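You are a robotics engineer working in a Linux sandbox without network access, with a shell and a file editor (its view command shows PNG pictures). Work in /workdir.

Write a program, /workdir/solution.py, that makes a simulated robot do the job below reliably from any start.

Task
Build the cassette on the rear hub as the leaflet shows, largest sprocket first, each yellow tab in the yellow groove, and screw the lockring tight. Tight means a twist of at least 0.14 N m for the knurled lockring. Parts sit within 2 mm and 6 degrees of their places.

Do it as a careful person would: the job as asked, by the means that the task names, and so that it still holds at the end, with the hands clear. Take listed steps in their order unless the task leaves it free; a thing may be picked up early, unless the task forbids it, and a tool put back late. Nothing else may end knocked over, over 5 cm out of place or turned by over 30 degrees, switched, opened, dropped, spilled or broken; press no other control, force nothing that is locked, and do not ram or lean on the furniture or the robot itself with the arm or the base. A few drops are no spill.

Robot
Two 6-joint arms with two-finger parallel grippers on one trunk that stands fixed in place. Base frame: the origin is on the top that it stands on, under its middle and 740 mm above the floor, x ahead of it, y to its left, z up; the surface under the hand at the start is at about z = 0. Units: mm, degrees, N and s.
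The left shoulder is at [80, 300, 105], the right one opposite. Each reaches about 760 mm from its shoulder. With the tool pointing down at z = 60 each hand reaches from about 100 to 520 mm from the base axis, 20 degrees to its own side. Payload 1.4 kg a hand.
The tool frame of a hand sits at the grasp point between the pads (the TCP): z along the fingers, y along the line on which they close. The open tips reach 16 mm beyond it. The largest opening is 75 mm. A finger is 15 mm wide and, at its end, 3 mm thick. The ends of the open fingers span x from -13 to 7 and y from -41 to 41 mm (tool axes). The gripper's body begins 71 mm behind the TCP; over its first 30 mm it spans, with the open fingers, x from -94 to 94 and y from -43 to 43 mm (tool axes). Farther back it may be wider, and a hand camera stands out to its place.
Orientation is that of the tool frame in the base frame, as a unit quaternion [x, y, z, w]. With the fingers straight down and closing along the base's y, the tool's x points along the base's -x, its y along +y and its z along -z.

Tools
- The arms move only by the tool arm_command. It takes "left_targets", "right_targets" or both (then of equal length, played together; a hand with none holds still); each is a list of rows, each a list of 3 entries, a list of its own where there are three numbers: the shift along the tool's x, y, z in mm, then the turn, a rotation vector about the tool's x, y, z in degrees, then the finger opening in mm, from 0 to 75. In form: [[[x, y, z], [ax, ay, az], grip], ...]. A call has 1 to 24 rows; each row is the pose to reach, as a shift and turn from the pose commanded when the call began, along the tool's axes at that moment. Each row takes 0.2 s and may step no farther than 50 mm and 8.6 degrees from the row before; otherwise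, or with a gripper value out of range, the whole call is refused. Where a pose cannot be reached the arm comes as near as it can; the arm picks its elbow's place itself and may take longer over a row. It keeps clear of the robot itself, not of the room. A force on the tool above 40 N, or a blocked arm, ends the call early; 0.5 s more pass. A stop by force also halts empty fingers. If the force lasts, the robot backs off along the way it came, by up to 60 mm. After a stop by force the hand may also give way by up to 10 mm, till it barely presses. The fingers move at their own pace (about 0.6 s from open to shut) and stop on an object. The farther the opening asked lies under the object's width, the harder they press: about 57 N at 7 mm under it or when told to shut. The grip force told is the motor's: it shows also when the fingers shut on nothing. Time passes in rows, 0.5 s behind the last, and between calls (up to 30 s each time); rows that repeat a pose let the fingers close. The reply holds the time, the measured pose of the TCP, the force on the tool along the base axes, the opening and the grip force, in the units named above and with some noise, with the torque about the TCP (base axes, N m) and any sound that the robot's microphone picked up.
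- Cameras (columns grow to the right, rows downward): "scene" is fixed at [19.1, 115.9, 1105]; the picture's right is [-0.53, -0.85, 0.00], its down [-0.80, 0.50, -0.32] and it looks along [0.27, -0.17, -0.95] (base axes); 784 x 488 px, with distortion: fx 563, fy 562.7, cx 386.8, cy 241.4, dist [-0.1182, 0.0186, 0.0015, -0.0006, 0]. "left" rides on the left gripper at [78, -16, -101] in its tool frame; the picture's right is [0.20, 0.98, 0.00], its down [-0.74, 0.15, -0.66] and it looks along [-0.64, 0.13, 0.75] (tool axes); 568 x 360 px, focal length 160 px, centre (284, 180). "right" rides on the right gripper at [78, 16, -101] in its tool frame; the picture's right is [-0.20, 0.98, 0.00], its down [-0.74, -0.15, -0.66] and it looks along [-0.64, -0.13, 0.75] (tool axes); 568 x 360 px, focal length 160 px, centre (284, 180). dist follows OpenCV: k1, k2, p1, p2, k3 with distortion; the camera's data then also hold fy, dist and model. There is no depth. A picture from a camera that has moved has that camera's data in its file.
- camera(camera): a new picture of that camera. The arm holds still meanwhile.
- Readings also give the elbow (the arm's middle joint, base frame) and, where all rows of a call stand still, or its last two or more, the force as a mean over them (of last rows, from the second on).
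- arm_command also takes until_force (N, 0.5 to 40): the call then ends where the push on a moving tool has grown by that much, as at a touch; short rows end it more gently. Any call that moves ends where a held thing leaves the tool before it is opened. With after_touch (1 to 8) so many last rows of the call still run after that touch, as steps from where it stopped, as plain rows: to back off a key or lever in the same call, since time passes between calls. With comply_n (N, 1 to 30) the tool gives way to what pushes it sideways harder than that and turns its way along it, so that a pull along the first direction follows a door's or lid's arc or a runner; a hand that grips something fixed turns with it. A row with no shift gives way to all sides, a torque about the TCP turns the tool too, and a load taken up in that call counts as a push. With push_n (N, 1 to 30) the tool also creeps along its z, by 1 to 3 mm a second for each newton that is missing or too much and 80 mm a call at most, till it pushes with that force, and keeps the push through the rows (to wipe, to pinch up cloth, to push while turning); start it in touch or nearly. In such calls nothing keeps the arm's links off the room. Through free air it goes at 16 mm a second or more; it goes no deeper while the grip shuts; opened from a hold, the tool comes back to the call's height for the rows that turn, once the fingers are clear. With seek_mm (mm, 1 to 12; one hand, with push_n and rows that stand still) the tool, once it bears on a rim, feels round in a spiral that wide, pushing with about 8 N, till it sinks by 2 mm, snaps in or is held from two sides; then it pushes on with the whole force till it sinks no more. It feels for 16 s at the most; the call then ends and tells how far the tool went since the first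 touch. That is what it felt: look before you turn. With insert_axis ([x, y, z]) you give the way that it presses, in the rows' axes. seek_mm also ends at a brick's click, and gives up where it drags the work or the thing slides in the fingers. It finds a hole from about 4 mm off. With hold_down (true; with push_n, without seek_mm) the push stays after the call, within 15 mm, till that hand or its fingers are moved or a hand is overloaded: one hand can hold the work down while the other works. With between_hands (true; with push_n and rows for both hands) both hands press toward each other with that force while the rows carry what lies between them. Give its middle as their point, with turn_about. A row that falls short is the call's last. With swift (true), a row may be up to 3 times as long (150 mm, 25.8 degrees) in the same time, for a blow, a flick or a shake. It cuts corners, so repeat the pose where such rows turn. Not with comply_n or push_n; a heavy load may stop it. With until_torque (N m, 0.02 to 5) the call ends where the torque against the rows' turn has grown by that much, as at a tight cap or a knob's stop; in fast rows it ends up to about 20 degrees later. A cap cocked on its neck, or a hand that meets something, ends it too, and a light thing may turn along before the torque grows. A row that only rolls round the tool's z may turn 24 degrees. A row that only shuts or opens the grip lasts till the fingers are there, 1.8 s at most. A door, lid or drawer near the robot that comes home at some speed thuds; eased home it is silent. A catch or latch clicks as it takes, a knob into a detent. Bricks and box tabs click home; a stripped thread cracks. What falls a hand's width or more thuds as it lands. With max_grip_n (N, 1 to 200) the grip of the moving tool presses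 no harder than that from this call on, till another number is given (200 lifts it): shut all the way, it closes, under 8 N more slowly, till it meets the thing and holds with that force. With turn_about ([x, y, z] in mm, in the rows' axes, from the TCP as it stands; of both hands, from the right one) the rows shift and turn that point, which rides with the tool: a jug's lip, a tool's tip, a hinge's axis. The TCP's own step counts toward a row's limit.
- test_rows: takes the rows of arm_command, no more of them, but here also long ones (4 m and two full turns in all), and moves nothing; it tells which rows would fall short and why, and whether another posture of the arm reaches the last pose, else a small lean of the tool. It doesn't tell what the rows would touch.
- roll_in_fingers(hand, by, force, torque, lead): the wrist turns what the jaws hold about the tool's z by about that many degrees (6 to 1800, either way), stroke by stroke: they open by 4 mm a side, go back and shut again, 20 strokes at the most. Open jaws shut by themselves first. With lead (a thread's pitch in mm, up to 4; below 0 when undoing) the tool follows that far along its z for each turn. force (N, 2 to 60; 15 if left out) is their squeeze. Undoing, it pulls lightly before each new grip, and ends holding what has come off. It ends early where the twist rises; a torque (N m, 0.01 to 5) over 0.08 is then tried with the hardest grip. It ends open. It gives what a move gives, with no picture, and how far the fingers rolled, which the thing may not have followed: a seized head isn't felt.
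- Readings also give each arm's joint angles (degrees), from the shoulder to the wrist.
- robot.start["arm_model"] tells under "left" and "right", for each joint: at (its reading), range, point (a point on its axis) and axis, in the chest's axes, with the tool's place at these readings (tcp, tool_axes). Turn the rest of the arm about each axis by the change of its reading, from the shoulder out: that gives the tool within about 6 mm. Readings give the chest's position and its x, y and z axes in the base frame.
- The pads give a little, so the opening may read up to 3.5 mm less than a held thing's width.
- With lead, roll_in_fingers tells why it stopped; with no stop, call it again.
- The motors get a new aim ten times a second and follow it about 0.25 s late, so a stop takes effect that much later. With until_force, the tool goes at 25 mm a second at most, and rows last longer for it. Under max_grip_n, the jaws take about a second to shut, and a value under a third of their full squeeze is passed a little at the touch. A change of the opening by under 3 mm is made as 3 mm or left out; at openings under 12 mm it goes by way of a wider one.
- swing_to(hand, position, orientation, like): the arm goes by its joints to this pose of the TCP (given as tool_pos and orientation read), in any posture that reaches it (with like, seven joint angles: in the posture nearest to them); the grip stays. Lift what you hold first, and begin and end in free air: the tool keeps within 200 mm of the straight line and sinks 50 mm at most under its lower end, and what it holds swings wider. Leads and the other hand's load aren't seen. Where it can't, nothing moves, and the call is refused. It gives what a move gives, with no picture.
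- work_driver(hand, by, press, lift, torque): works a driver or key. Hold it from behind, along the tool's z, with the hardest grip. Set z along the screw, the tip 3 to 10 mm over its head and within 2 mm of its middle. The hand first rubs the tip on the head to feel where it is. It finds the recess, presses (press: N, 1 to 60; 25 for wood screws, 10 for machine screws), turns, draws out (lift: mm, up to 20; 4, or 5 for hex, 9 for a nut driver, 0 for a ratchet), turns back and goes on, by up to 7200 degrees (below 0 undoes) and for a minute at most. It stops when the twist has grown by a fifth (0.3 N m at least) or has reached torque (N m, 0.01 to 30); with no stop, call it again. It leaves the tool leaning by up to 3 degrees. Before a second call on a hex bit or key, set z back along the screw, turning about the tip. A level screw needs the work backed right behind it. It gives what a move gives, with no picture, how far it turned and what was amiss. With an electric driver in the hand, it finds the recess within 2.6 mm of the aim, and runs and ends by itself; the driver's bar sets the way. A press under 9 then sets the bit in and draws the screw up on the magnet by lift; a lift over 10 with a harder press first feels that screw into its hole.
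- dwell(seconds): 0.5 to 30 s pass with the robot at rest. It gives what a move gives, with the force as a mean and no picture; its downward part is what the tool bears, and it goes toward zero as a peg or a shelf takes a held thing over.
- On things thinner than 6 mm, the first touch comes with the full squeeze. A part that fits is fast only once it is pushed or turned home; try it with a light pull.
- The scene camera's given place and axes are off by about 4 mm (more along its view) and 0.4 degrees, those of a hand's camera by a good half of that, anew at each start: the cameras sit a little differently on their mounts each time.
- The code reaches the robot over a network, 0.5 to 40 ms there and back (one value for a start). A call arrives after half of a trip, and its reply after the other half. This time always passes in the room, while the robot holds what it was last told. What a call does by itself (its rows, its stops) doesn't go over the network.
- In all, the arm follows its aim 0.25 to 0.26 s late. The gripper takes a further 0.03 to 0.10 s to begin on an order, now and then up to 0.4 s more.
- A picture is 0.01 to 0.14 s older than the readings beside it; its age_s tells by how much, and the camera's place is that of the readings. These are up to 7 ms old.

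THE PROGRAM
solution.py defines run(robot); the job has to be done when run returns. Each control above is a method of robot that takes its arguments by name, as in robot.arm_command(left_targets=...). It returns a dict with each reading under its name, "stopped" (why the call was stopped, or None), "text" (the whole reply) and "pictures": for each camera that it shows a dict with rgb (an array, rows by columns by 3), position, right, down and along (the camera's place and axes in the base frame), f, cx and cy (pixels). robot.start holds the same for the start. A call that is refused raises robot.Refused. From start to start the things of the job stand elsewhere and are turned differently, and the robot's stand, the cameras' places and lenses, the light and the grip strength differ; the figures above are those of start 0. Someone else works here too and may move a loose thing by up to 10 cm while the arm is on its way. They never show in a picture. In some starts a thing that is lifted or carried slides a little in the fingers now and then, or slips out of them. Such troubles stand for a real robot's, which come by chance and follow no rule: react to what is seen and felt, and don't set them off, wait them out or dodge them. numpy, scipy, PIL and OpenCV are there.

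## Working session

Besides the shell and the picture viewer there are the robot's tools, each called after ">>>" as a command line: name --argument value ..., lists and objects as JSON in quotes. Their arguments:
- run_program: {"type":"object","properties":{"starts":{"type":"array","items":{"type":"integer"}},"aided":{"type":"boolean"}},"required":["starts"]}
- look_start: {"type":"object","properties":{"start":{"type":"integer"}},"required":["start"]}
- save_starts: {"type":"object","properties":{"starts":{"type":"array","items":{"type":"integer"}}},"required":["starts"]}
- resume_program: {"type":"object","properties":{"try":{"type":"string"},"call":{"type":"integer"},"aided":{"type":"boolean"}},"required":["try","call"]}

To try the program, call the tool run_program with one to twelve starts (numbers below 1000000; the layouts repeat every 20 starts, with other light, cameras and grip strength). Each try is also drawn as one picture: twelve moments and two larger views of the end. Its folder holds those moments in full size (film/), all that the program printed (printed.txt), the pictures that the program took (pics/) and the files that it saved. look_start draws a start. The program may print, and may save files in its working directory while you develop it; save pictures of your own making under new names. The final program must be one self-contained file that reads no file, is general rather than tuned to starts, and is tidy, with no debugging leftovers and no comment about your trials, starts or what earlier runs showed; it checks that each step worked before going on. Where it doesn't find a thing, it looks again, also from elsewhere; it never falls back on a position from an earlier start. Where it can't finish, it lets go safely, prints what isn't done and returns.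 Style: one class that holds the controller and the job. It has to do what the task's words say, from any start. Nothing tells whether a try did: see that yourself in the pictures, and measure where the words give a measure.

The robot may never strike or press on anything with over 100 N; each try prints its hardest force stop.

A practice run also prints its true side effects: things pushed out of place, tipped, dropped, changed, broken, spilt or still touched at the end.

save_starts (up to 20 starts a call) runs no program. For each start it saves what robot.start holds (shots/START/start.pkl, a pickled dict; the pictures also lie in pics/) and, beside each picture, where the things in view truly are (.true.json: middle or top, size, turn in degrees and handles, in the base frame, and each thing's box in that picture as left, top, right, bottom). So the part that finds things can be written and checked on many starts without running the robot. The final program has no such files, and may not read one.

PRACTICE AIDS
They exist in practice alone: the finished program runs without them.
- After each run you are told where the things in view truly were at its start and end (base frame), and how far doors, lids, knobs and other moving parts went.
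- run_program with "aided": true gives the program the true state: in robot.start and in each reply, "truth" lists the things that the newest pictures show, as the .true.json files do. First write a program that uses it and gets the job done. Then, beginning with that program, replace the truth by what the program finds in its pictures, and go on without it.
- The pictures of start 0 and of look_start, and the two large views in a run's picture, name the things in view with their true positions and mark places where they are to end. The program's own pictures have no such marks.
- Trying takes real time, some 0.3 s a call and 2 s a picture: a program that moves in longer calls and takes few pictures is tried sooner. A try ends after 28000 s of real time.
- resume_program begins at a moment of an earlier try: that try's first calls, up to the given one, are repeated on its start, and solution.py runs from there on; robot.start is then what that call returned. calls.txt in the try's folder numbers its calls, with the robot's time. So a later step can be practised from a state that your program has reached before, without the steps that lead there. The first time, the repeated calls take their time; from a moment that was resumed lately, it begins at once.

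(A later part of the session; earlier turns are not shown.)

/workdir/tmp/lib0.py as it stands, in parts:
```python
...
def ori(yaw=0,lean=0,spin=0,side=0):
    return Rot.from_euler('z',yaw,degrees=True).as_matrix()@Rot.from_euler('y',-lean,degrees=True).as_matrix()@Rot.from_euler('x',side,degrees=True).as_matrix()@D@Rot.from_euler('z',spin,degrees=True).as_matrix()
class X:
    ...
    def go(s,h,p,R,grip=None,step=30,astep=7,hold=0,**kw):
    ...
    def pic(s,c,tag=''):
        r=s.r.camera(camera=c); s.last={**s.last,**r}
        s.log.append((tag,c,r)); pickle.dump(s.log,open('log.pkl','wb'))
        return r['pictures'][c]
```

View /workdir/tmp/a.png

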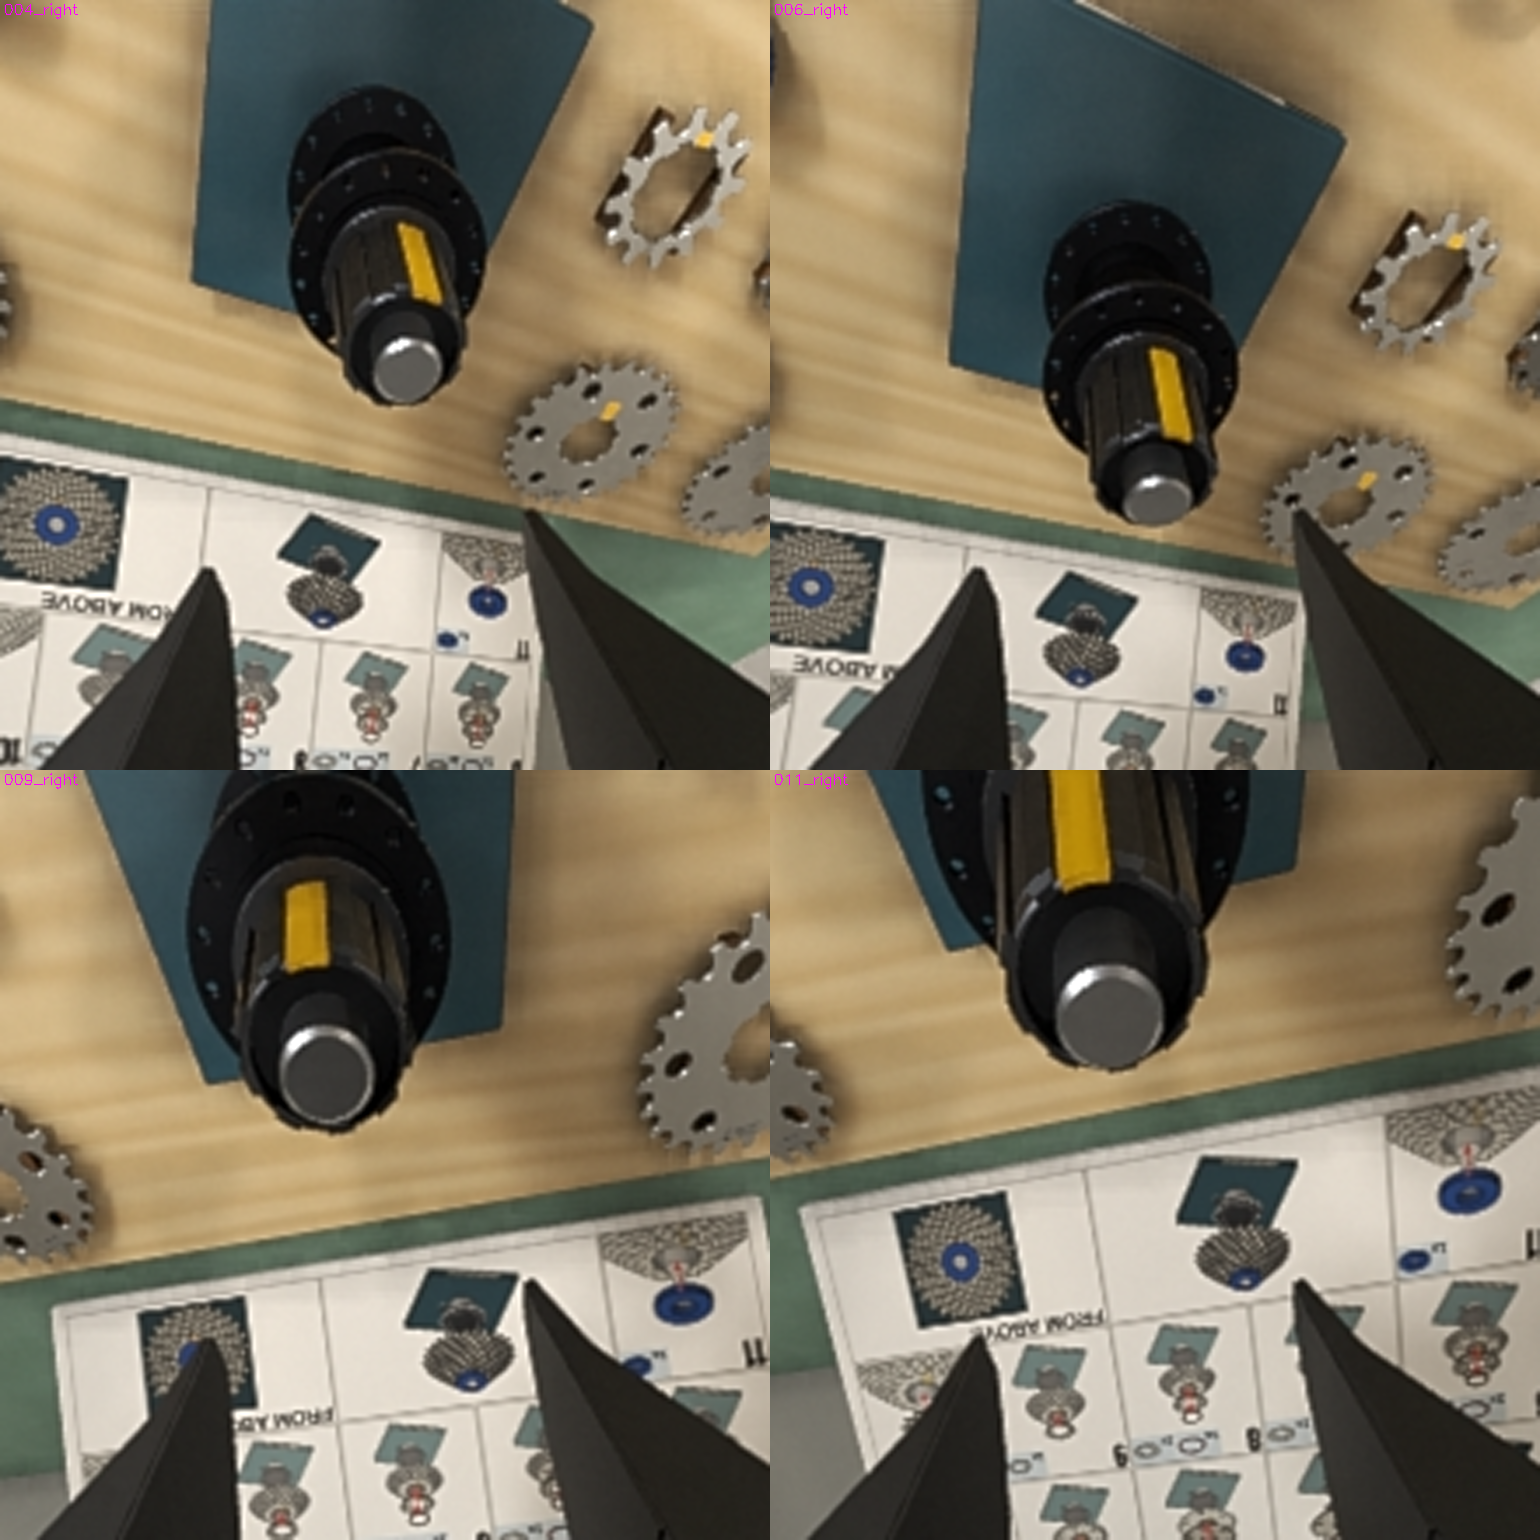

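View /workdir/tmp/b.png

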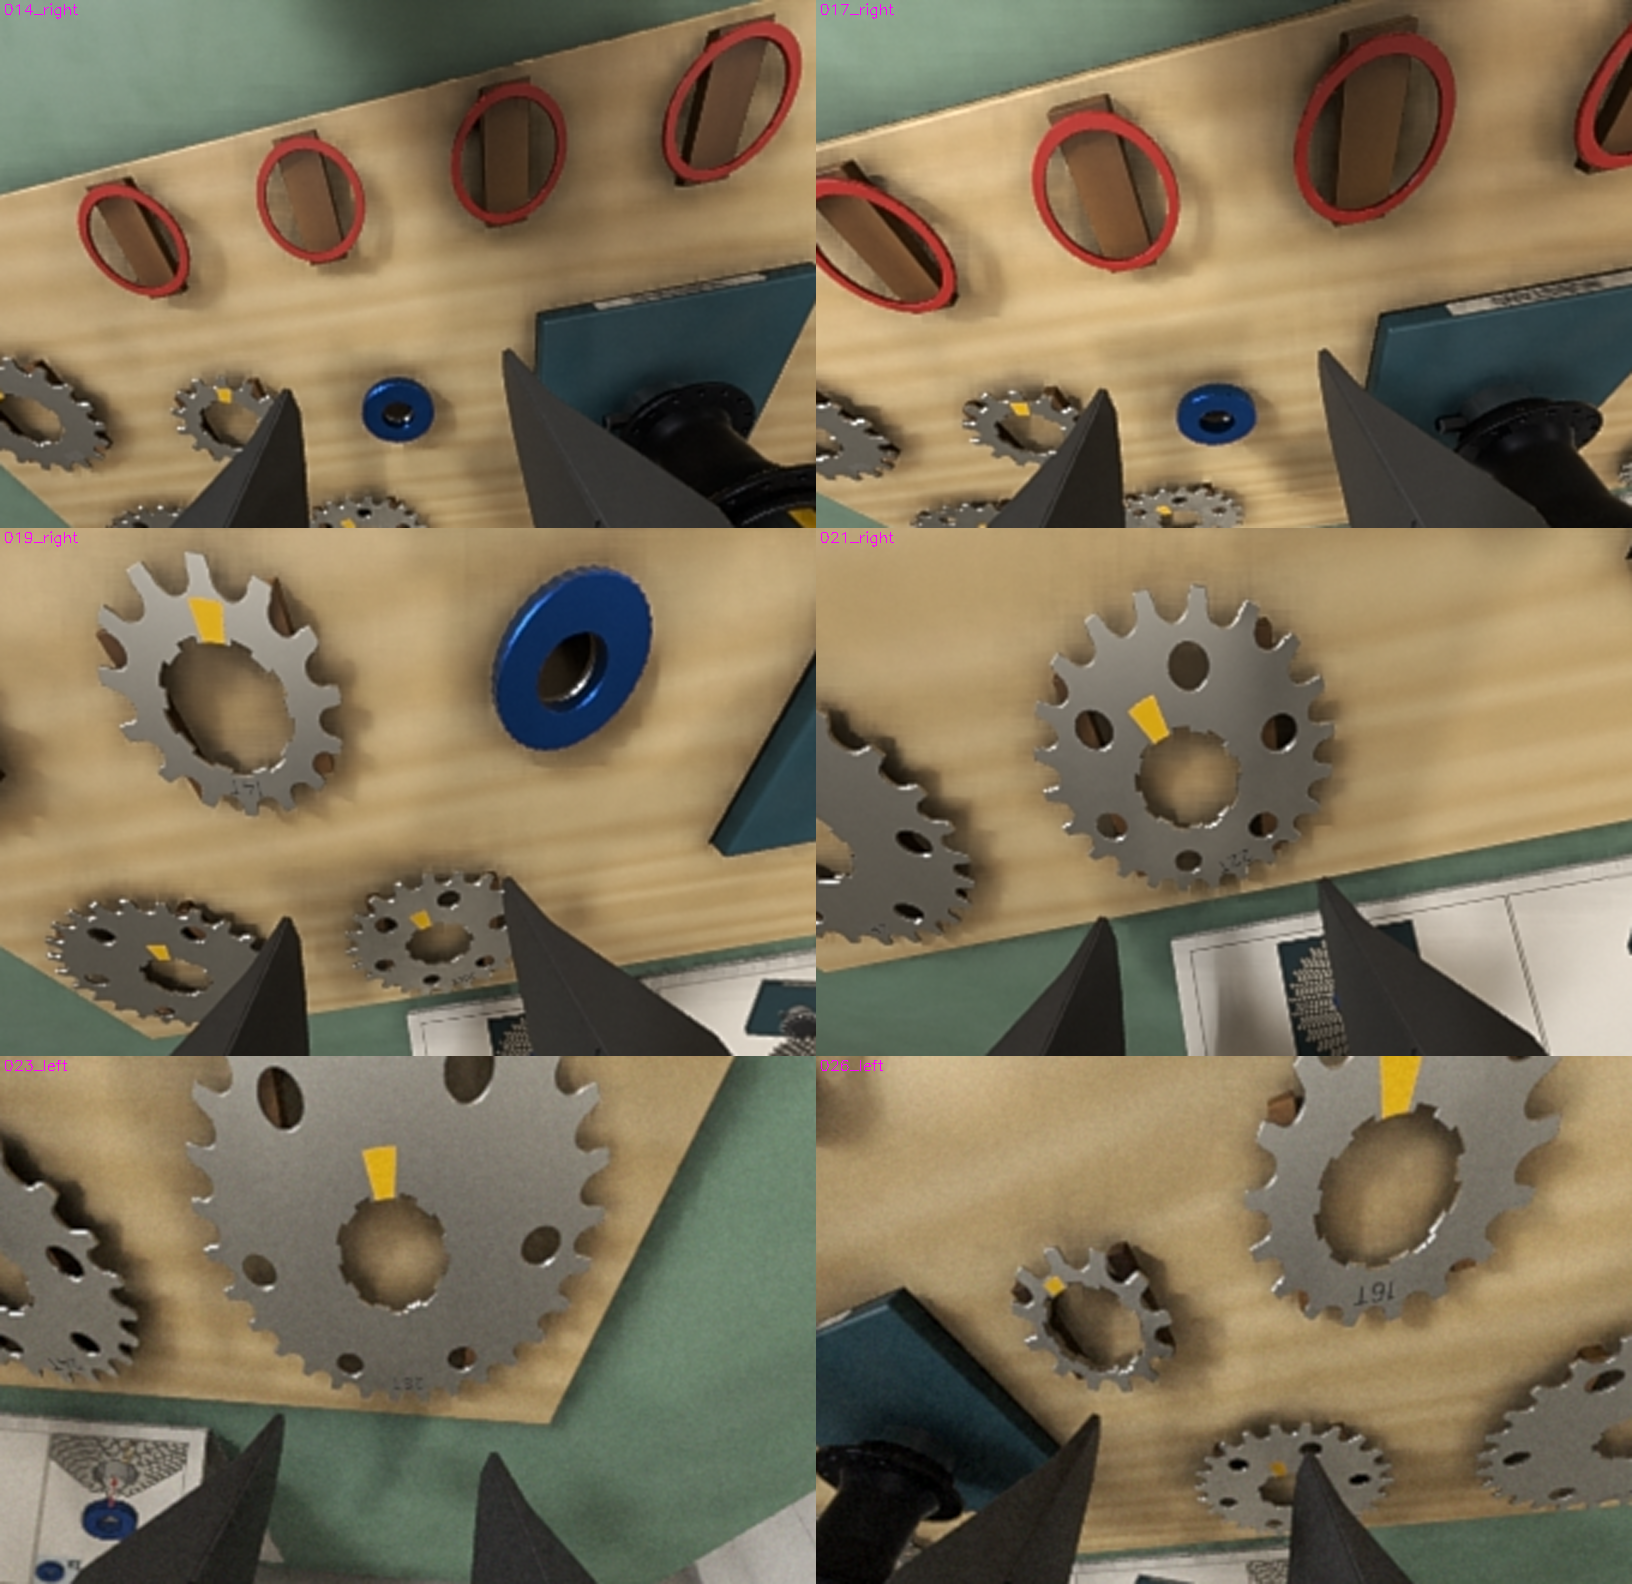

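```bash
cd /workdir; cat > tmp/vis0.py <<'E'
import numpy as np, cv2, json
from scipy.spatial.transform import Rotation as Rot
from scipy import ndimage as ndi
def T(R=np.eye(3),p=(0,0,0)):
    M=np.eye(4); M[:3,:3]=R; M[:3,3]=p; return M
def rz(a): return Rot.from_euler('z',a,degrees=True).as_matrix()
def ap(M,P): return P@M[:3,:3].T+M[:3,3]
inv=np.linalg.inv
class V:
    def __init__(s,pic):
        if isinstance(pic,str):
            d=json.load(open(pic[:-4]+'.json')); d['rgb']=cv2.imread(pic)[:,:,::-1].copy(); pic=d
        s.rgb=pic['rgb']; s.f=pic['f']; s.c=np.array([pic['cx'],pic['cy']])-0.5
        R=np.array([pic['right'],pic['down'],pic['along']],float).T
        s.T=T(Rot.from_matrix(R).as_matrix(),pic['position']); s.im=s.rgb.astype(np.float32)
    def proj(s,P): return P[...,:2]/P[...,2:]*s.f+s.c
    def rect(s,M,half,res):
        g=np.arange(-half,half+res/2,res); X,Y=np.meshgrid(g,-g)
        uv=s.proj(ap(M,np.dstack([X,Y,0*X]))).astype(np.float32)
        return cv2.remap(s.rgb,uv[...,0],uv[...,1],cv2.INTER_CUBIC)
def circle(r,n,c=(0,0),z=0,sg=1):
    a=np.arange(n)*2*np.pi/n; N=np.c_[np.cos(a),np.sin(a),0*a]
    return np.c_[N*r+[c[0],c[1],z],sg*N]
def fit(v,M,mod,rs=(4,3,2,1.5,1.5),verbose=False):
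    for r in rs:
        P=ap(M,mod[:,:3]); uv=v.proj(P)
        t=np.cross([0,0,1],mod[:,3:6]); tt=v.proj(ap(M,mod[:,:3]+.1*t))-uv; n=np.c_[tt[:,1],-tt[:,0]]; n/=np.linalg.norm(n,axis=1)[:,None]
        s=np.arange(-r-.5,r+.51,.25); q=(uv[:,None]+s[None,:,None]*n[:,None]).astype(np.float32)
        pr=np.log(cv2.remap(v.im,q[...,0],q[...,1],cv2.INTER_CUBIC).clip(0)+15)
        g=np.linalg.norm(pr[:,4:]-pr[:,:-4],axis=2); s=s[2:-2]
        k=g.argmax(1); d=s[k]; w0=np.minimum(g.max(1),.3)*(k>0)*(k<len(s)-1)*(uv>3).all(1)
        tg=uv+d[:,None]*n
        for it in range(4):
            def res(x): return ((v.proj(ap(M@T(Rot.from_rotvec(x[3:]).as_matrix(),x[:3]),mod[:,:3]))-tg)*n).sum(1)
            e=res(np.zeros(6)); J=np.array([(res(np.eye(6)[i]*1e-4)-e)/1e-4 for i in range(6)]).T
            w=w0/(1+(e/(r/3))**2)
            x=-np.linalg.solve(J.T@(J*w[:,None])+np.diag([1e-3]*3+[3]*3),J.T@(w*e)); M=M@T(Rot.from_rotvec(x[3:]).as_matrix(),x[:3])
    return M,np.median(abs(e))
E
cat > tmp/t1.py <<'E'
import sys; sys.path.insert(0,'tmp')
from vis0 import *
P='runs/002_start0/pics/'
out=[]
for f,c,yaw in (('021_right',(438,-310),-73),('023_left',(425,185),-82),('019_right',(320,-358),-106),('026_left',(310,85),-96)):
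    v=V(P+f+'.png'); M=inv(v.T)@T(rz(yaw-90),(*c,18))
    im=v.rect(M,70,0.2); cv2.circle(im,(350,350),3,(255,0,0),-1); out.append(im)
cv2.imwrite('tmp/a.png',np.vstack([np.hstack(out[:2]),np.hstack(out[2:])])[:,:,::-1])
E
python3 tmp/t1.py
```

```text
(no output)
```

View /workdir/tmp/a.png

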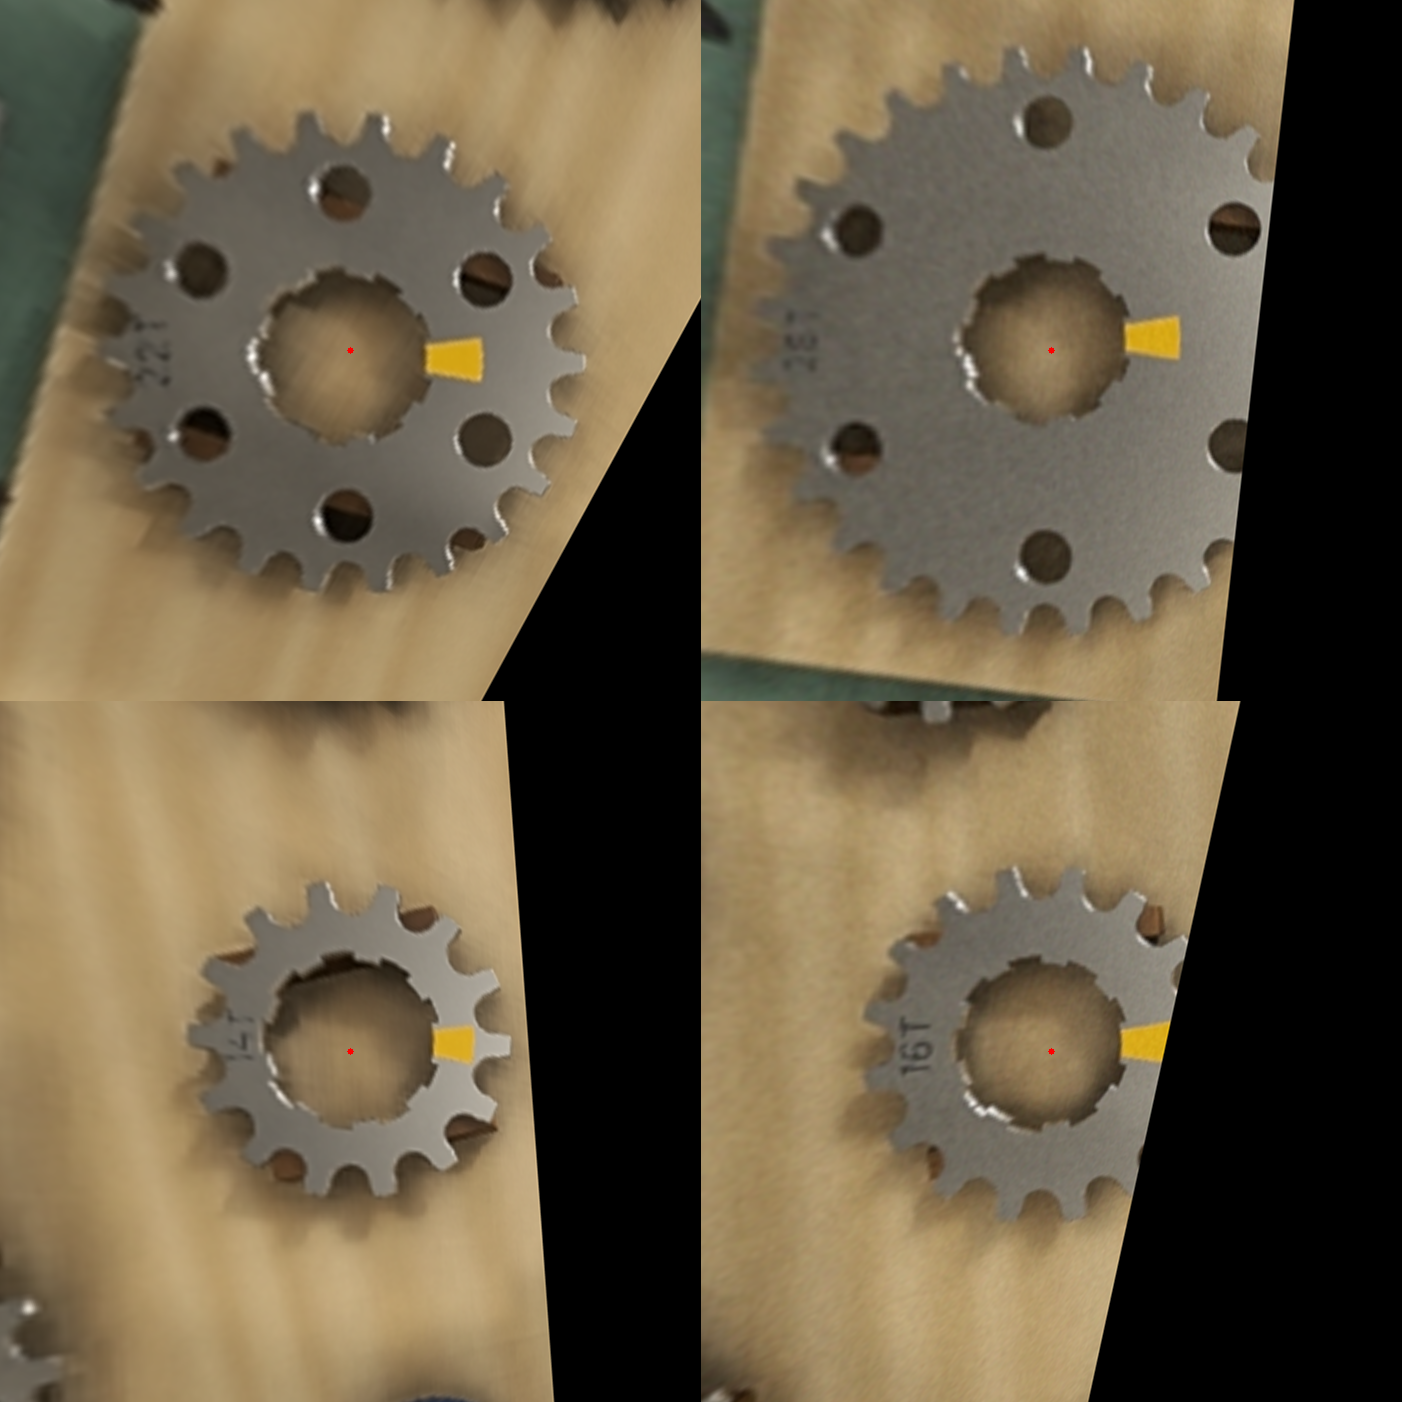

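```bash
cd /workdir; cat tmp/lib0.py > solution.py; cat >> solution.py <<'E'
def run(robot):
    x=X(robot)
    log=[]
    def g(p,R,pic=True,**k):
        r=x.go('right',p,R,**k)
        log.append((np.array(p,float),R,{a:b for a,b in r.items() if a!='truth'},x.r.camera(camera='right')['pictures']['right'] if pic else None))
    c=np.array([450,-310,55.]); R=ori(0,10)
    g(c,R)
    for ax in range(3):
        for d in (1,2,3,4,6,8,6,4,3,2,1,0,-2,-4,-6,-4,-2,0):
            g(c+np.eye(3)[ax]*d,R,pic=d in(8,4,0,-6))
    for d in (1,2,3,4,3,2,1,0,-1,-2,0): g(c,ori(0,10,d),pic=d in (4,2,0,-2))
    for w in (60,40,20,0): g(c,R,grip=w,hold=4)
    pickle.dump(log,open('log.pkl','wb'))
E
```

```text
(no output)
```

>>> run_program --starts '[3]'

```text
start 3: the program ran to its end; ended at 55 s after 99 calls; force stops 0; side effects: none; picture: runs/003_start3/film.png
truly, at the start (base frame, mm): twenty eight tooth sprocket middle [425.0, 185.0, 17.0], turned -82.0 degrees; cassette spacer middle [226.0, 94.0, 17.0], turned -90.0 degrees; twenty six tooth sprocket middle [428.0, -448.0, 17.0], turned -104.0 degrees; cassette spacer middle [226.0, 19.0, 17.0], turned -90.0 degrees; twenty four tooth sprocket middle [435.0, 40.0, 17.0], turned -85.0 degrees; cassette spacer middle [226.0, -56.0, 17.0], turned -90.0 degrees; twenty two tooth sprocket middle [438.0, -310.0, 17.0], turned -73.0 degrees; cassette spacer middle [226.0, -131.0, 17.0], turned -90.0 degrees; twenty tooth sprocket middle [285.0, 200.0, 17.0], turned -99.0 degrees; cassette spacer middle [226.0, -206.0, 17.0], turned -90.0 degrees; eighteen tooth sprocket middle [295.0, -465.0, 17.0], turned -78.0 degrees; cassette spacer middle [226.0, -281.0, 17.0], turned -90.0 degrees; sixteen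 tooth sprocket middle [310.0, 85.0, 17.0], turned -96.0 degrees; cassette spacer middle [226.0, -356.0, 17.0], turned -90.0 degrees; fourteen tooth sprocket middle [320.0, -358.0, 17.0], turned -106.0 degrees; twelve tooth sprocket middle [320.0, -8.0, 18.0], turned -80.0 degrees
truly, at the end (base frame, mm): twenty eight tooth sprocket middle [425.0, 185.0, 17.0], turned -82.0 degrees; cassette spacer middle [226.0, 94.0, 17.0], turned -90.0 degrees; twenty six tooth sprocket middle [428.0, -448.0, 17.0], turned -104.0 degrees; cassette spacer middle [226.0, 19.0, 17.0], turned -90.0 degrees; twenty four tooth sprocket middle [435.0, 40.0, 17.0], turned -85.0 degrees; cassette spacer middle [226.0, -56.0, 17.0], turned -90.0 degrees; twenty two tooth sprocket middle [438.0, -310.0, 17.0], turned -73.0 degrees; cassette spacer middle [226.0, -131.0, 17.0], turned -90.0 degrees; twenty tooth sprocket middle [285.0, 200.0, 17.0], turned -99.0 degrees; cassette spacer middle [226.0, -206.0, 17.0], turned -90.0 degrees; cassette spacer middle [226.0, -281.0, 17.0], turned -90.0 degrees; sixteen tooth sprocket middle [310.0, 85.0, 17.0], turned -96.0 degrees; cassette spacer middle [226.0, -356.0, 17.0], turned -90.0 degrees; fourteen tooth sprocket middle [320.0, -358.0, 17.0], turned -106.0 degrees; twelve tooth sprocket middle [320.0, -8.0, 18.0], turned -80.0 degrees; knurled lockring middle [341.0, -249.0, 15.0], turned 124.0 degrees
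6  0.1] F [-0.8, 0.2, 0.6] w 75.0 0.0 q [-1.6, 27.4, 0.0, 85.6, 56.4, 89.5, -1.7] None []
right cmd [ 450. -310.   55.] err [-0.7 -0.9 -0.5] [ 0.2 -0.2  0.1] F [-1.9, -0.1, -0.2] w 75.0 0.1 q [-1.6, 27.4, 0.0, 85.6, 56.8, 89.4, -1.7] None []
right cmd [ 450. -310.   55.] err [-0.6 -1.  -0.3] [ 0.2 -0.2  0.6] F [-0.9, 0.1, 0.0] w 75.0 0.1 q [-1.7, 27.4, 0.0, 85.6, 56.8, 89.4, -1.2] None []
right cmd [ 450. -310.   55.] err [-0.3 -0.1 -0.5] [ 0.1 -0.2  0.6] F [-0.5, 0.0, -0.3] w 75.0 0.1 q [-1.7, 27.4, 0.0, 85.6, 56.8, 89.4, -0.3] None []
right cmd [ 450. -310.   55.] err [-0.2 -0.1 -0.5] [ 0.1 -0.2  0.7] F [-0.7, -0.3, -0.1] w 75.0 0.0 q [-1.8, 27.4, 0.0, 85.6, 56.8, 89.4, 0.6] None []
right cmd [ 450. -310.   55.] err [-0.2  0.1 -0.4] [ 0.2 -0.2  0.3] F [0.8, 0.6, -0.4] w 75.0 0.1 q [-1.9, 27.4, 0.0, 85.6, 56.8, 89.5, 1.8] None []
right cmd [ 450. -310.   55.] err [-1.6  1.  -0.4] [ 0.2  0.  -0.3] F [-0.9, 0.6, -0.4] w 75.0 0.1 q [-1.7, 27.4, 0.0, 85.6, 57.1, 89.5, 1.6] None []
right cmd [ 450. -310.   55.] err [-1.6 -0.7 -0.5] [ 0.3  0.  -0.7] F [-1.5, 0.0, -1.4] w 75.0 0.0 q [-1.9, 27.4, 0.0, 85.6, 57.1, 89.4, 0.9] None []
right cmd [ 450. -310.   55.] err [-1.6 -0.8 -0.6] [ 0.2  0.1 -0.8] F [-0.8, -0.2, 0.3] w 75.0 0.0 q [-1.8, 27.4, 0.0, 85.6, 57.0, 89.6, 0.1] None []
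right cmd [ 450. -310.   55.] err [-1.7 -0.7 -0.3] [ 0.2  0.1 -0.4] F [0.6, -0.7, -0.5] w 75.0 0.0 q [-1.6, 27.4, 0.0, 85.6, 57.1, 89.6, -1.1] None []
right cmd [ 450. -310.   55.] err [-1.7 -1.2 -0.4] [ 0.3  0.1 -0.6] F [-1.1, -0.8, -0.2] w 75.0 0.0 q [-1.6, 27.4, 0.0, 85.6, 57.1, 89.6, -1.9] None []
right cmd [ 450. -310.   55.] err [-1.5 -1.8 -0.1] [ 0.2  0.  -0.8] F [-0.7, 1.3, -0.2] w 75.0 0.0 q [-1.6, 27.4, 0.0, 85.6, 57.1, 89.6, -2.7] None []
right cmd [ 450. -310.   55.] err [-1.5 -1.3 -0.1] [-0.   0.1  0.3] F [-1.5, -0.3, 0.0] w 75.0 0.1 q [-1.6, 27.4, 0.0, 85.6, 57.1, 89.7, -1.9] None []
right cmd [ 450. -310.   55.] err [-1.4 -1.4 -0.1] [-0.   0.   0.2] F [-0.1, 0.0, 0.6] w 60.0 0.1 q [-1.6, 27.4, 0.0, 85.5, 57.1, 89.7, -1.8] None []
right cmd [ 450. -310.   55.] err [-1.4 -1.4  0. ] [-0.   0.   0.2] F [0.0, -0.5, -0.5] w 40.1 0.0 q [-1.6, 27.4, 0.0, 85.5, 57.1, 89.7, -1.8] None []
right cmd [ 450. -310.   55.] err [-1.4 -1.4  0. ] [-0.   0.   0.2] F [-0.3, 0.0, -0.3] w 19.9 0.1 q [-1.6, 27.4, 0.0, 85.5, 57.1, 89.6, -1.8] None []
right cmd [ 450. -310.   55.] err [-1.3 -1.3  0.1] [-0.   0.   0.2] F [-0.4, 0.0, 0.2] w 0.0 44.6 q [-1.6, 27.4, 0.0, 85.5, 57.1, 89.6, -1.8] None []
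```

```bash
cd /workdir; cat >> tmp/vis0.py <<'E'
def poly(pts,step=1.0,z=0,closed=True):
    pts=np.array(pts,float); out=[]
    for a,b in zip(pts if closed else pts[:-1],np.roll(pts,-1,0)):
        L=np.linalg.norm(b-a); n=max(1,int(round(L/step))); t=(b-a)/L
        for k in range(n): out.append([*(a+(b-a)*(k+.5)/n),z,t[1],-t[0],0])
    return np.array(out)
def sprocket(N):
    Rp=6.35/np.sin(np.pi/N); out=[]
    for k in range(N):
        a=(k+.5)*2*np.pi/N
        for b in np.radians([-70,-35,0,35,70]):
            d=-np.array([np.cos(a+b),np.sin(a+b)])
            out.append([*(Rp*np.array([np.cos(a),np.sin(a)])+4.0*d),0,*(-d),0])
        a=k*2*np.pi/N; d=np.array([np.cos(a),np.sin(a)])
        out.append([*((Rp+2.3)*d),0,*d,0])
    out=[np.array(out)]
    if N>=20:
        for k in range(6):
            a=np.radians(30+60*k); out.append(circle(5.2,14,(Rp-13.3)*np.array([np.cos(a),np.sin(a)]),0,-1))
    return np.vstack(out)
def draw(v,M,mod,sc=4,box=None):
    im=cv2.resize(v.rgb,None,fx=sc,fy=sc,interpolation=cv2.INTER_CUBIC)
    uv=(v.proj(ap(M,mod[:,:3]))+.5)*sc-.5
    for u in uv: cv2.circle(im,tuple(int(round(k)) for k in u),1,(255,0,255),-1)
    a=np.maximum(uv.min(0).astype(int)-40,0); b=uv.max(0).astype(int)+40
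    return im[a[1]:b[1],a[0]:b[0]]
def coarse(v,M,mod,span=12):
    g=np.log(v.im+15); g=cv2.GaussianBlur(g,(0,0),1.0)
    gx=cv2.Sobel(g,-1,1,0); gy=cv2.Sobel(g,-1,0,1); G=np.minimum(np.sqrt((gx**2+gy**2).sum(2)),1.5)
    best=(-1,None)
    for a in (-4,-2,0,2,4):
      for dz in (-6,0,6):
        for dx in np.arange(-span,span+.1,1.5):
            for dy in np.arange(-span,span+.1,1.5):
                MM=M@T(rz(a),(dx,dy,dz)); uv=v.proj(ap(MM,mod[:,:3])).round().astype(int)
                s=G[uv[:,1].clip(0,359),uv[:,0].clip(0,567)].mean()
                if s>best[0]: best=(s,MM)
    return best[1]
E
cat > tmp/t2.py <<'E'
import sys,pickle; sys.path.insert(0,'tmp')
from vis0 import *
np.set_printoptions(suppress=True,linewidth=200)
log=pickle.load(open('runs/003_start3/log.pkl','rb'))
W=T(rz(-73-90),(438,-310,18)); mod=sprocket(22); off=None
for p,R,r,pic in log:
    s='cmd %s rd %s q %s'%((p-[450,-310,55]).round(1),(np.array(r['right_tool_pos'])-[450,-310,55]).round(1),np.array(r['right_joint angles'])[[0,1,3,4,5,6]])
    if pic:
        v=V(pic); M=inv(v.T)@W
        if off is None: M=coarse(v,M,mod,9)
        else: M=inv(v.T)@off
        M,e=fit(v,M,mod); off=v.T@M
        E=W@inv(off)
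        tp=np.array(r['right_tool_pos'])
        s+=' true-read %s %s %.2f'%((ap(E,tp)-tp).round(2),np.degrees(Rot.from_matrix(E[:3,:3]).as_rotvec()).round(2),e)
    print(s)
cv2.imwrite('tmp/a.png',draw(v,M,mod,8)[:,:,::-1])
E
python3 tmp/t2.py
```

```text
cmd [0. 0. 0.] rd [-0.8  2.1  6.4] q [-1.3 26.7 85.1 57.6 89.4 -1.2] true-read [-0.88  4.24 -6.53] [-2.91  4.45  1.61] 0.48
cmd [1. 0. 0.] rd [-0.2  2.1  5.2] q [-1.3 26.9 85.1 57.4 89.4 -1.2]
cmd [2. 0. 0.] rd [-0.4  2.4  3.2] q [-1.3 27.1 85.1 57.4 89.4 -1.2]
cmd [3. 0. 0.] rd [0.8 2.1 1.7] q [-1.3 27.6 84.9 57.4 89.4 -1.2]
cmd [4. 0. 0.] rd [1.8 2.2 1.4] q [-1.3 27.8 84.6 57.4 89.4 -1.2] true-read [-0.36  3.99 -6.81] [-2.54  4.95  1.78] 0.34
cmd [6. 0. 0.] rd [4.9 2.2 0.9] q [-1.2 28.3 83.9 57.4 89.4 -1.2]
cmd [8. 0. 0.] rd [7.2 2.  1.8] q [-1.3 28.8 83.  57.7 89.4 -1.2] true-read [-0.69  4.13 -6.61] [-2.76  4.34  1.72] 0.29
cmd [6. 0. 0.] rd [7.3 2.3 2. ] q [-1.2 28.8 83.  57.7 89.4 -1.2]
cmd [4. 0. 0.] rd [5.8 1.9 0.9] q [-1.3 28.7 83.3 57.7 89.4 -1.2] true-read [ 0.29  3.93 -6.25] [-2.64  4.35  1.78] 0.27
cmd [3. 0. 0.] rd [ 3.3  1.9 -1.5] q [-1.3 28.7 83.8 57.7 89.4 -1.2]
cmd [2. 0. 0.] rd [ 2.3  2.1 -2.7] q [-1.3 28.8 84.1 57.6 89.4 -1.2]
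cmd [1. 0. 0.] rd [ 2.1  1.6 -2.6] q [-1.3 28.7 84.1 57.7 89.4 -1.2]
cmd [0. 0. 0.] rd [ 0.3  1.8 -3.8] q [-1.3 28.6 84.5 57.6 89.4 -1.2] true-read [-0.86  4.07 -7.43] [-2.86  4.81  1.75] 0.45
cmd [-2.  0.  0.] rd [-1.6  2.1 -4.4] q [-1.3 28.4 85.1 57.5 89.4 -1.2]
cmd [-4.  0.  0.] rd [-3.6  2.  -4.5] q [-1.3 27.9 85.8 57.2 89.4 -1.2]
cmd [-6.  0.  0.] rd [-5.7  1.7 -3. ] q [-1.3 27.3 86.4 57.1 89.4 -1.2] true-read [-0.66  3.94 -7.19] [-2.6   5.01  1.87] 0.48
cmd [-4.  0.  0.] rd [-5.6  1.7 -3.3] q [-1.3 27.3 86.5 57.1 89.4 -1.2]
cmd [-2.  0.  0.] rd [-5.6  1.9 -3.4] q [-1.3 27.3 86.5 57.  89.4 -1.2]
cmd [0. 0. 0.] rd [-1.7  1.4  0. ] q [-1.3 27.3 85.7 57.  89.4 -1.2] true-read [-0.56  4.18 -6.83] [-2.86  4.82  1.55] 0.37
cmd [0. 1. 0.] rd [-1.6  1.7  0.1] q [-1.3 27.3 85.7 57.  89.4 -1.2]
cmd [0. 2. 0.] rd [-1.4  2.8  0. ] q [-1.2 27.3 85.6 57.  89.4 -1.2]
cmd [0. 3. 0.] rd [-1.3  3.3  0.2] q [-1.1 27.3 85.6 57.  89.4 -1.2]
cmd [0. 4. 0.] rd [-1.2  3.7  0.2] q [-1.  27.3 85.6 57.  89.4 -1.1] true-read [-0.24  1.84 -7.05] [-2.78  5.15  1.43] 0.43
cmd [0. 6. 0.] rd [-1.1  4.4  0.1] q [-1.  27.3 85.6 57.  89.4 -1.1]
cmd [0. 8. 0.] rd [-1.1  6.5  0.2] q [-0.6 27.3 85.6 57.  89.5 -0.9] true-read [-0.42  1.73 -6.88] [-3.04  4.73  1.48] 0.27
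cmd [0. 6. 0.] rd [-1.1  6.   0.3] q [-0.7 27.3 85.6 57.  89.4 -0.9]
cmd [0. 4. 0.] rd [-0.8  5.2  0.2] q [-0.8 27.3 85.6 57.  89.4 -0.9] true-read [-0.68  2.82 -7.  ] [-2.72  4.47  1.6 ] 0.48
cmd [0. 3. 0.] rd [-0.8  4.8  0.5] q [-0.9 27.3 85.5 57.  89.4 -0.9]
cmd [0. 2. 0.] rd [-0.8  4.4  0.5] q [-1.  27.3 85.5 57.  89.4 -1. ]
cmd [0. 1. 0.] rd [-0.9  3.4  0.3] q [-1.1 27.3 85.5 57.  89.4 -1. ]
cmd [0. 0. 0.] rd [-0.8  2.9  0.3] q [-1.1 27.3 85.5 57.  89.4 -1. ] true-read [-0.5   4.09 -6.89] [-2.77  5.04  1.75] 0.29
cmd [ 0. -2.  0.] rd [-0.7  1.   0.4] q [-1.4 27.3 85.5 57.  89.4 -1.2]
cmd [ 0. -4.  0.] rd [-1.  -1.3  0.2] q [-1.7 27.4 85.5 57.  89.4 -1.5]
cmd [ 0. -6.  0.] rd [-0.7 -4.1  0.3] q [-2.1 27.4 85.5 57.  89.4 -1.8] true-read [-0.61  4.26 -6.91] [-2.67  4.63  1.71] 0.45
cmd [ 0. -4.  0.] rd [-0.8 -3.6  0.6] q [-2.  27.4 85.5 57.1 89.4 -1.8]
cmd [ 0. -2.  0.] rd [-1.1 -2.6  0.4] q [-1.9 27.4 85.5 57.1 89.4 -1.8]
cmd [0. 0. 0.] rd [-1.  -1.4  0.6] q [-1.7 27.3 85.5 57.1 89.4 -1.7] true-read [-0.8   1.67 -6.54] [-2.56  4.62  1.43] 0.46
cmd [0. 0. 1.] rd [-1.  -1.3  0.6] q [-1.7 27.4 85.4 57.1 89.4 -1.7]
cmd [0. 0. 2.] rd [-1.2 -1.2  1. ] q [-1.7 27.3 85.4 57.3 89.4 -1.7]
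cmd [0. 0. 3.] rd [-1.3 -1.2  1.1] q [-1.7 27.3 85.3 57.3 89.4 -1.7]
cmd [0. 0. 4.] rd [-1.4 -1.2  2.8] q [-1.7 27.3 85.  57.8 89.4 -1.7] true-read [-0.72  1.85 -6.8 ] [-2.52  4.74  1.63] 0.45
cmd [0. 0. 6.] rd [-0.8 -1.1  4.7] q [-1.7 27.3 84.5 58.1 89.4 -1.7]
cmd [0. 0. 8.] rd [-1.1 -1.1  6.4] q [-1.7 27.3 84.2 58.5 89.4 -1.7] true-read [-0.55  1.84 -6.78] [-2.76  4.75  1.48] 0.47
cmd [0. 0. 6.] rd [-1.  -1.1  6.4] q [-1.7 27.3 84.2 58.5 89.4 -1.7]
cmd [0. 0. 4.] rd [-0.8 -1.1  6.3] q [-1.7 27.3 84.2 58.5 89.4 -1.7] true-read [-0.81  1.81 -6.52] [-2.61  4.67  1.57] 0.45
cmd [0. 0. 3.] rd [ 0.9 -1.1  6. ] q [-1.7 27.4 84.2 58.1 89.4 -1.7]
cmd [0. 0. 2.] rd [ 0.9 -1.   6.1] q [-1.7 27.4 84.2 58.1 89.4 -1.7]
cmd [0. 0. 1.] rd [ 1.  -1.1  5.3] q [-1.7 27.4 84.4 57.9 89.4 -1.7]
cmd [0. 0. 0.] rd [ 0.7 -1.   3.9] q [-1.6 27.4 84.7 57.6 89.4 -1.7] true-read [-0.74  1.92 -6.8 ] [-2.7   4.87  1.42] 0.46
cmd [ 0.  0. -2.] rd [ 1.1 -1.   2.9] q [-1.7 27.4 84.9 57.2 89.4 -1.7]
cmd [ 0.  0. -4.] rd [ 1.4 -1.5  1.7] q [-1.7 27.4 85.2 56.8 89.4 -1.7]
cmd [ 0.  0. -6.] rd [ 1.8 -0.8 -0.4] q [-1.6 27.4 85.5 56.3 89.5 -1.7] true-read [-0.49  1.74 -6.38] [-2.6   4.76  1.38] 0.47
cmd [ 0.  0. -4.] rd [ 1.3 -0.9 -0.6] q [-1.6 27.4 85.6 56.4 89.4 -1.7]
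cmd [ 0.  0. -2.] rd [ 1.1 -0.8 -0.6] q [-1.6 27.4 85.6 56.4 89.5 -1.7]
cmd [0. 0. 0.] rd [-0.7 -0.9 -0.5] q [-1.6 27.4 85.6 56.8 89.4 -1.7] true-read [-0.59  2.1  -6.57] [-2.74  4.61  1.52] 0.49
cmd [0. 0. 0.] rd [-0.6 -1.  -0.3] q [-1.7 27.4 85.6 56.8 89.4 -1.2]
cmd [0. 0. 0.] rd [-0.3 -0.1 -0.5] q [-1.7 27.4 85.6 56.8 89.4 -0.3] true-read [-0.54  2.24 -7.31] [-2.86  4.52  1.51] 0.47
cmd [0. 0. 0.] rd [-0.2 -0.1 -0.5] q [-1.8 27.4 85.6 56.8 89.4  0.6]
cmd [0. 0. 0.] rd [-0.2  0.1 -0.4] q [-1.9 27.4 85.6 56.8 89.5  1.8] true-read [-0.57  3.78 -7.18] [-2.65  5.    1.81] 0.48
cmd [0. 0. 0.] rd [-1.6  1.  -0.4] q [-1.7 27.4 85.6 57.1 89.5  1.6]
cmd [0. 0. 0.] rd [-1.6 -0.7 -0.5] q [-1.9 27.4 85.6 57.1 89.4  0.9] true-read [-0.48  3.39 -6.79] [-2.71  5.    1.64] 0.47
cmd [0. 0. 0.] rd [-1.6 -0.8 -0.6] q [-1.8 27.4 85.6 57.  89.6  0.1]
cmd [0. 0. 0.] rd [-1.7 -0.7 -0.3] q [-1.6 27.4 85.6 57.1 89.6 -1.1] true-read [-0.78  1.79 -7.01] [-2.62  4.74  1.22] 0.47
cmd [0. 0. 0.] rd [-1.7 -1.2 -0.4] q [-1.6 27.4 85.6 57.1 89.6 -1.9]
cmd [0. 0. 0.] rd [-1.5 -1.8 -0.1] q [-1.6 27.4 85.6 57.1 89.6 -2.7] true-read [-0.66  1.67 -6.68] [-2.49  4.87  1.56] 0.47
cmd [0. 0. 0.] rd [-1.5 -1.3 -0.1] q [-1.6 27.4 85.6 57.1 89.7 -1.9] true-read [-0.62  2.12 -6.66] [-2.8   4.67  1.57] 0.47
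cmd [0. 0. 0.] rd [-1.4 -1.4 -0.1] q [-1.6 27.4 85.5 57.1 89.7 -1.8] true-read [-0.8   2.13 -6.52] [-2.82  4.29  1.38] 0.49
cmd [0. 0. 0.] rd [-1.4 -1.4  0. ] q [-1.6 27.4 85.5 57.1 89.7 -1.8] true-read [-1.01  2.54 -6.42] [-3.14  4.    1.58] 0.48
cmd [0. 0. 0.] rd [-1.4 -1.4  0. ] q [-1.6 27.4 85.5 57.1 89.6 -1.8] true-read [-0.93  2.26 -6.66] [-2.89  4.09  1.55] 0.50
cmd [0. 0. 0.] rd [-1.3 -1.3  0.1] q [-1.6 27.4 85.5 57.1 89.6 -1.8] true-read [-0.7   2.37 -6.76] [-2.9   4.46  1.56] 0.37
```

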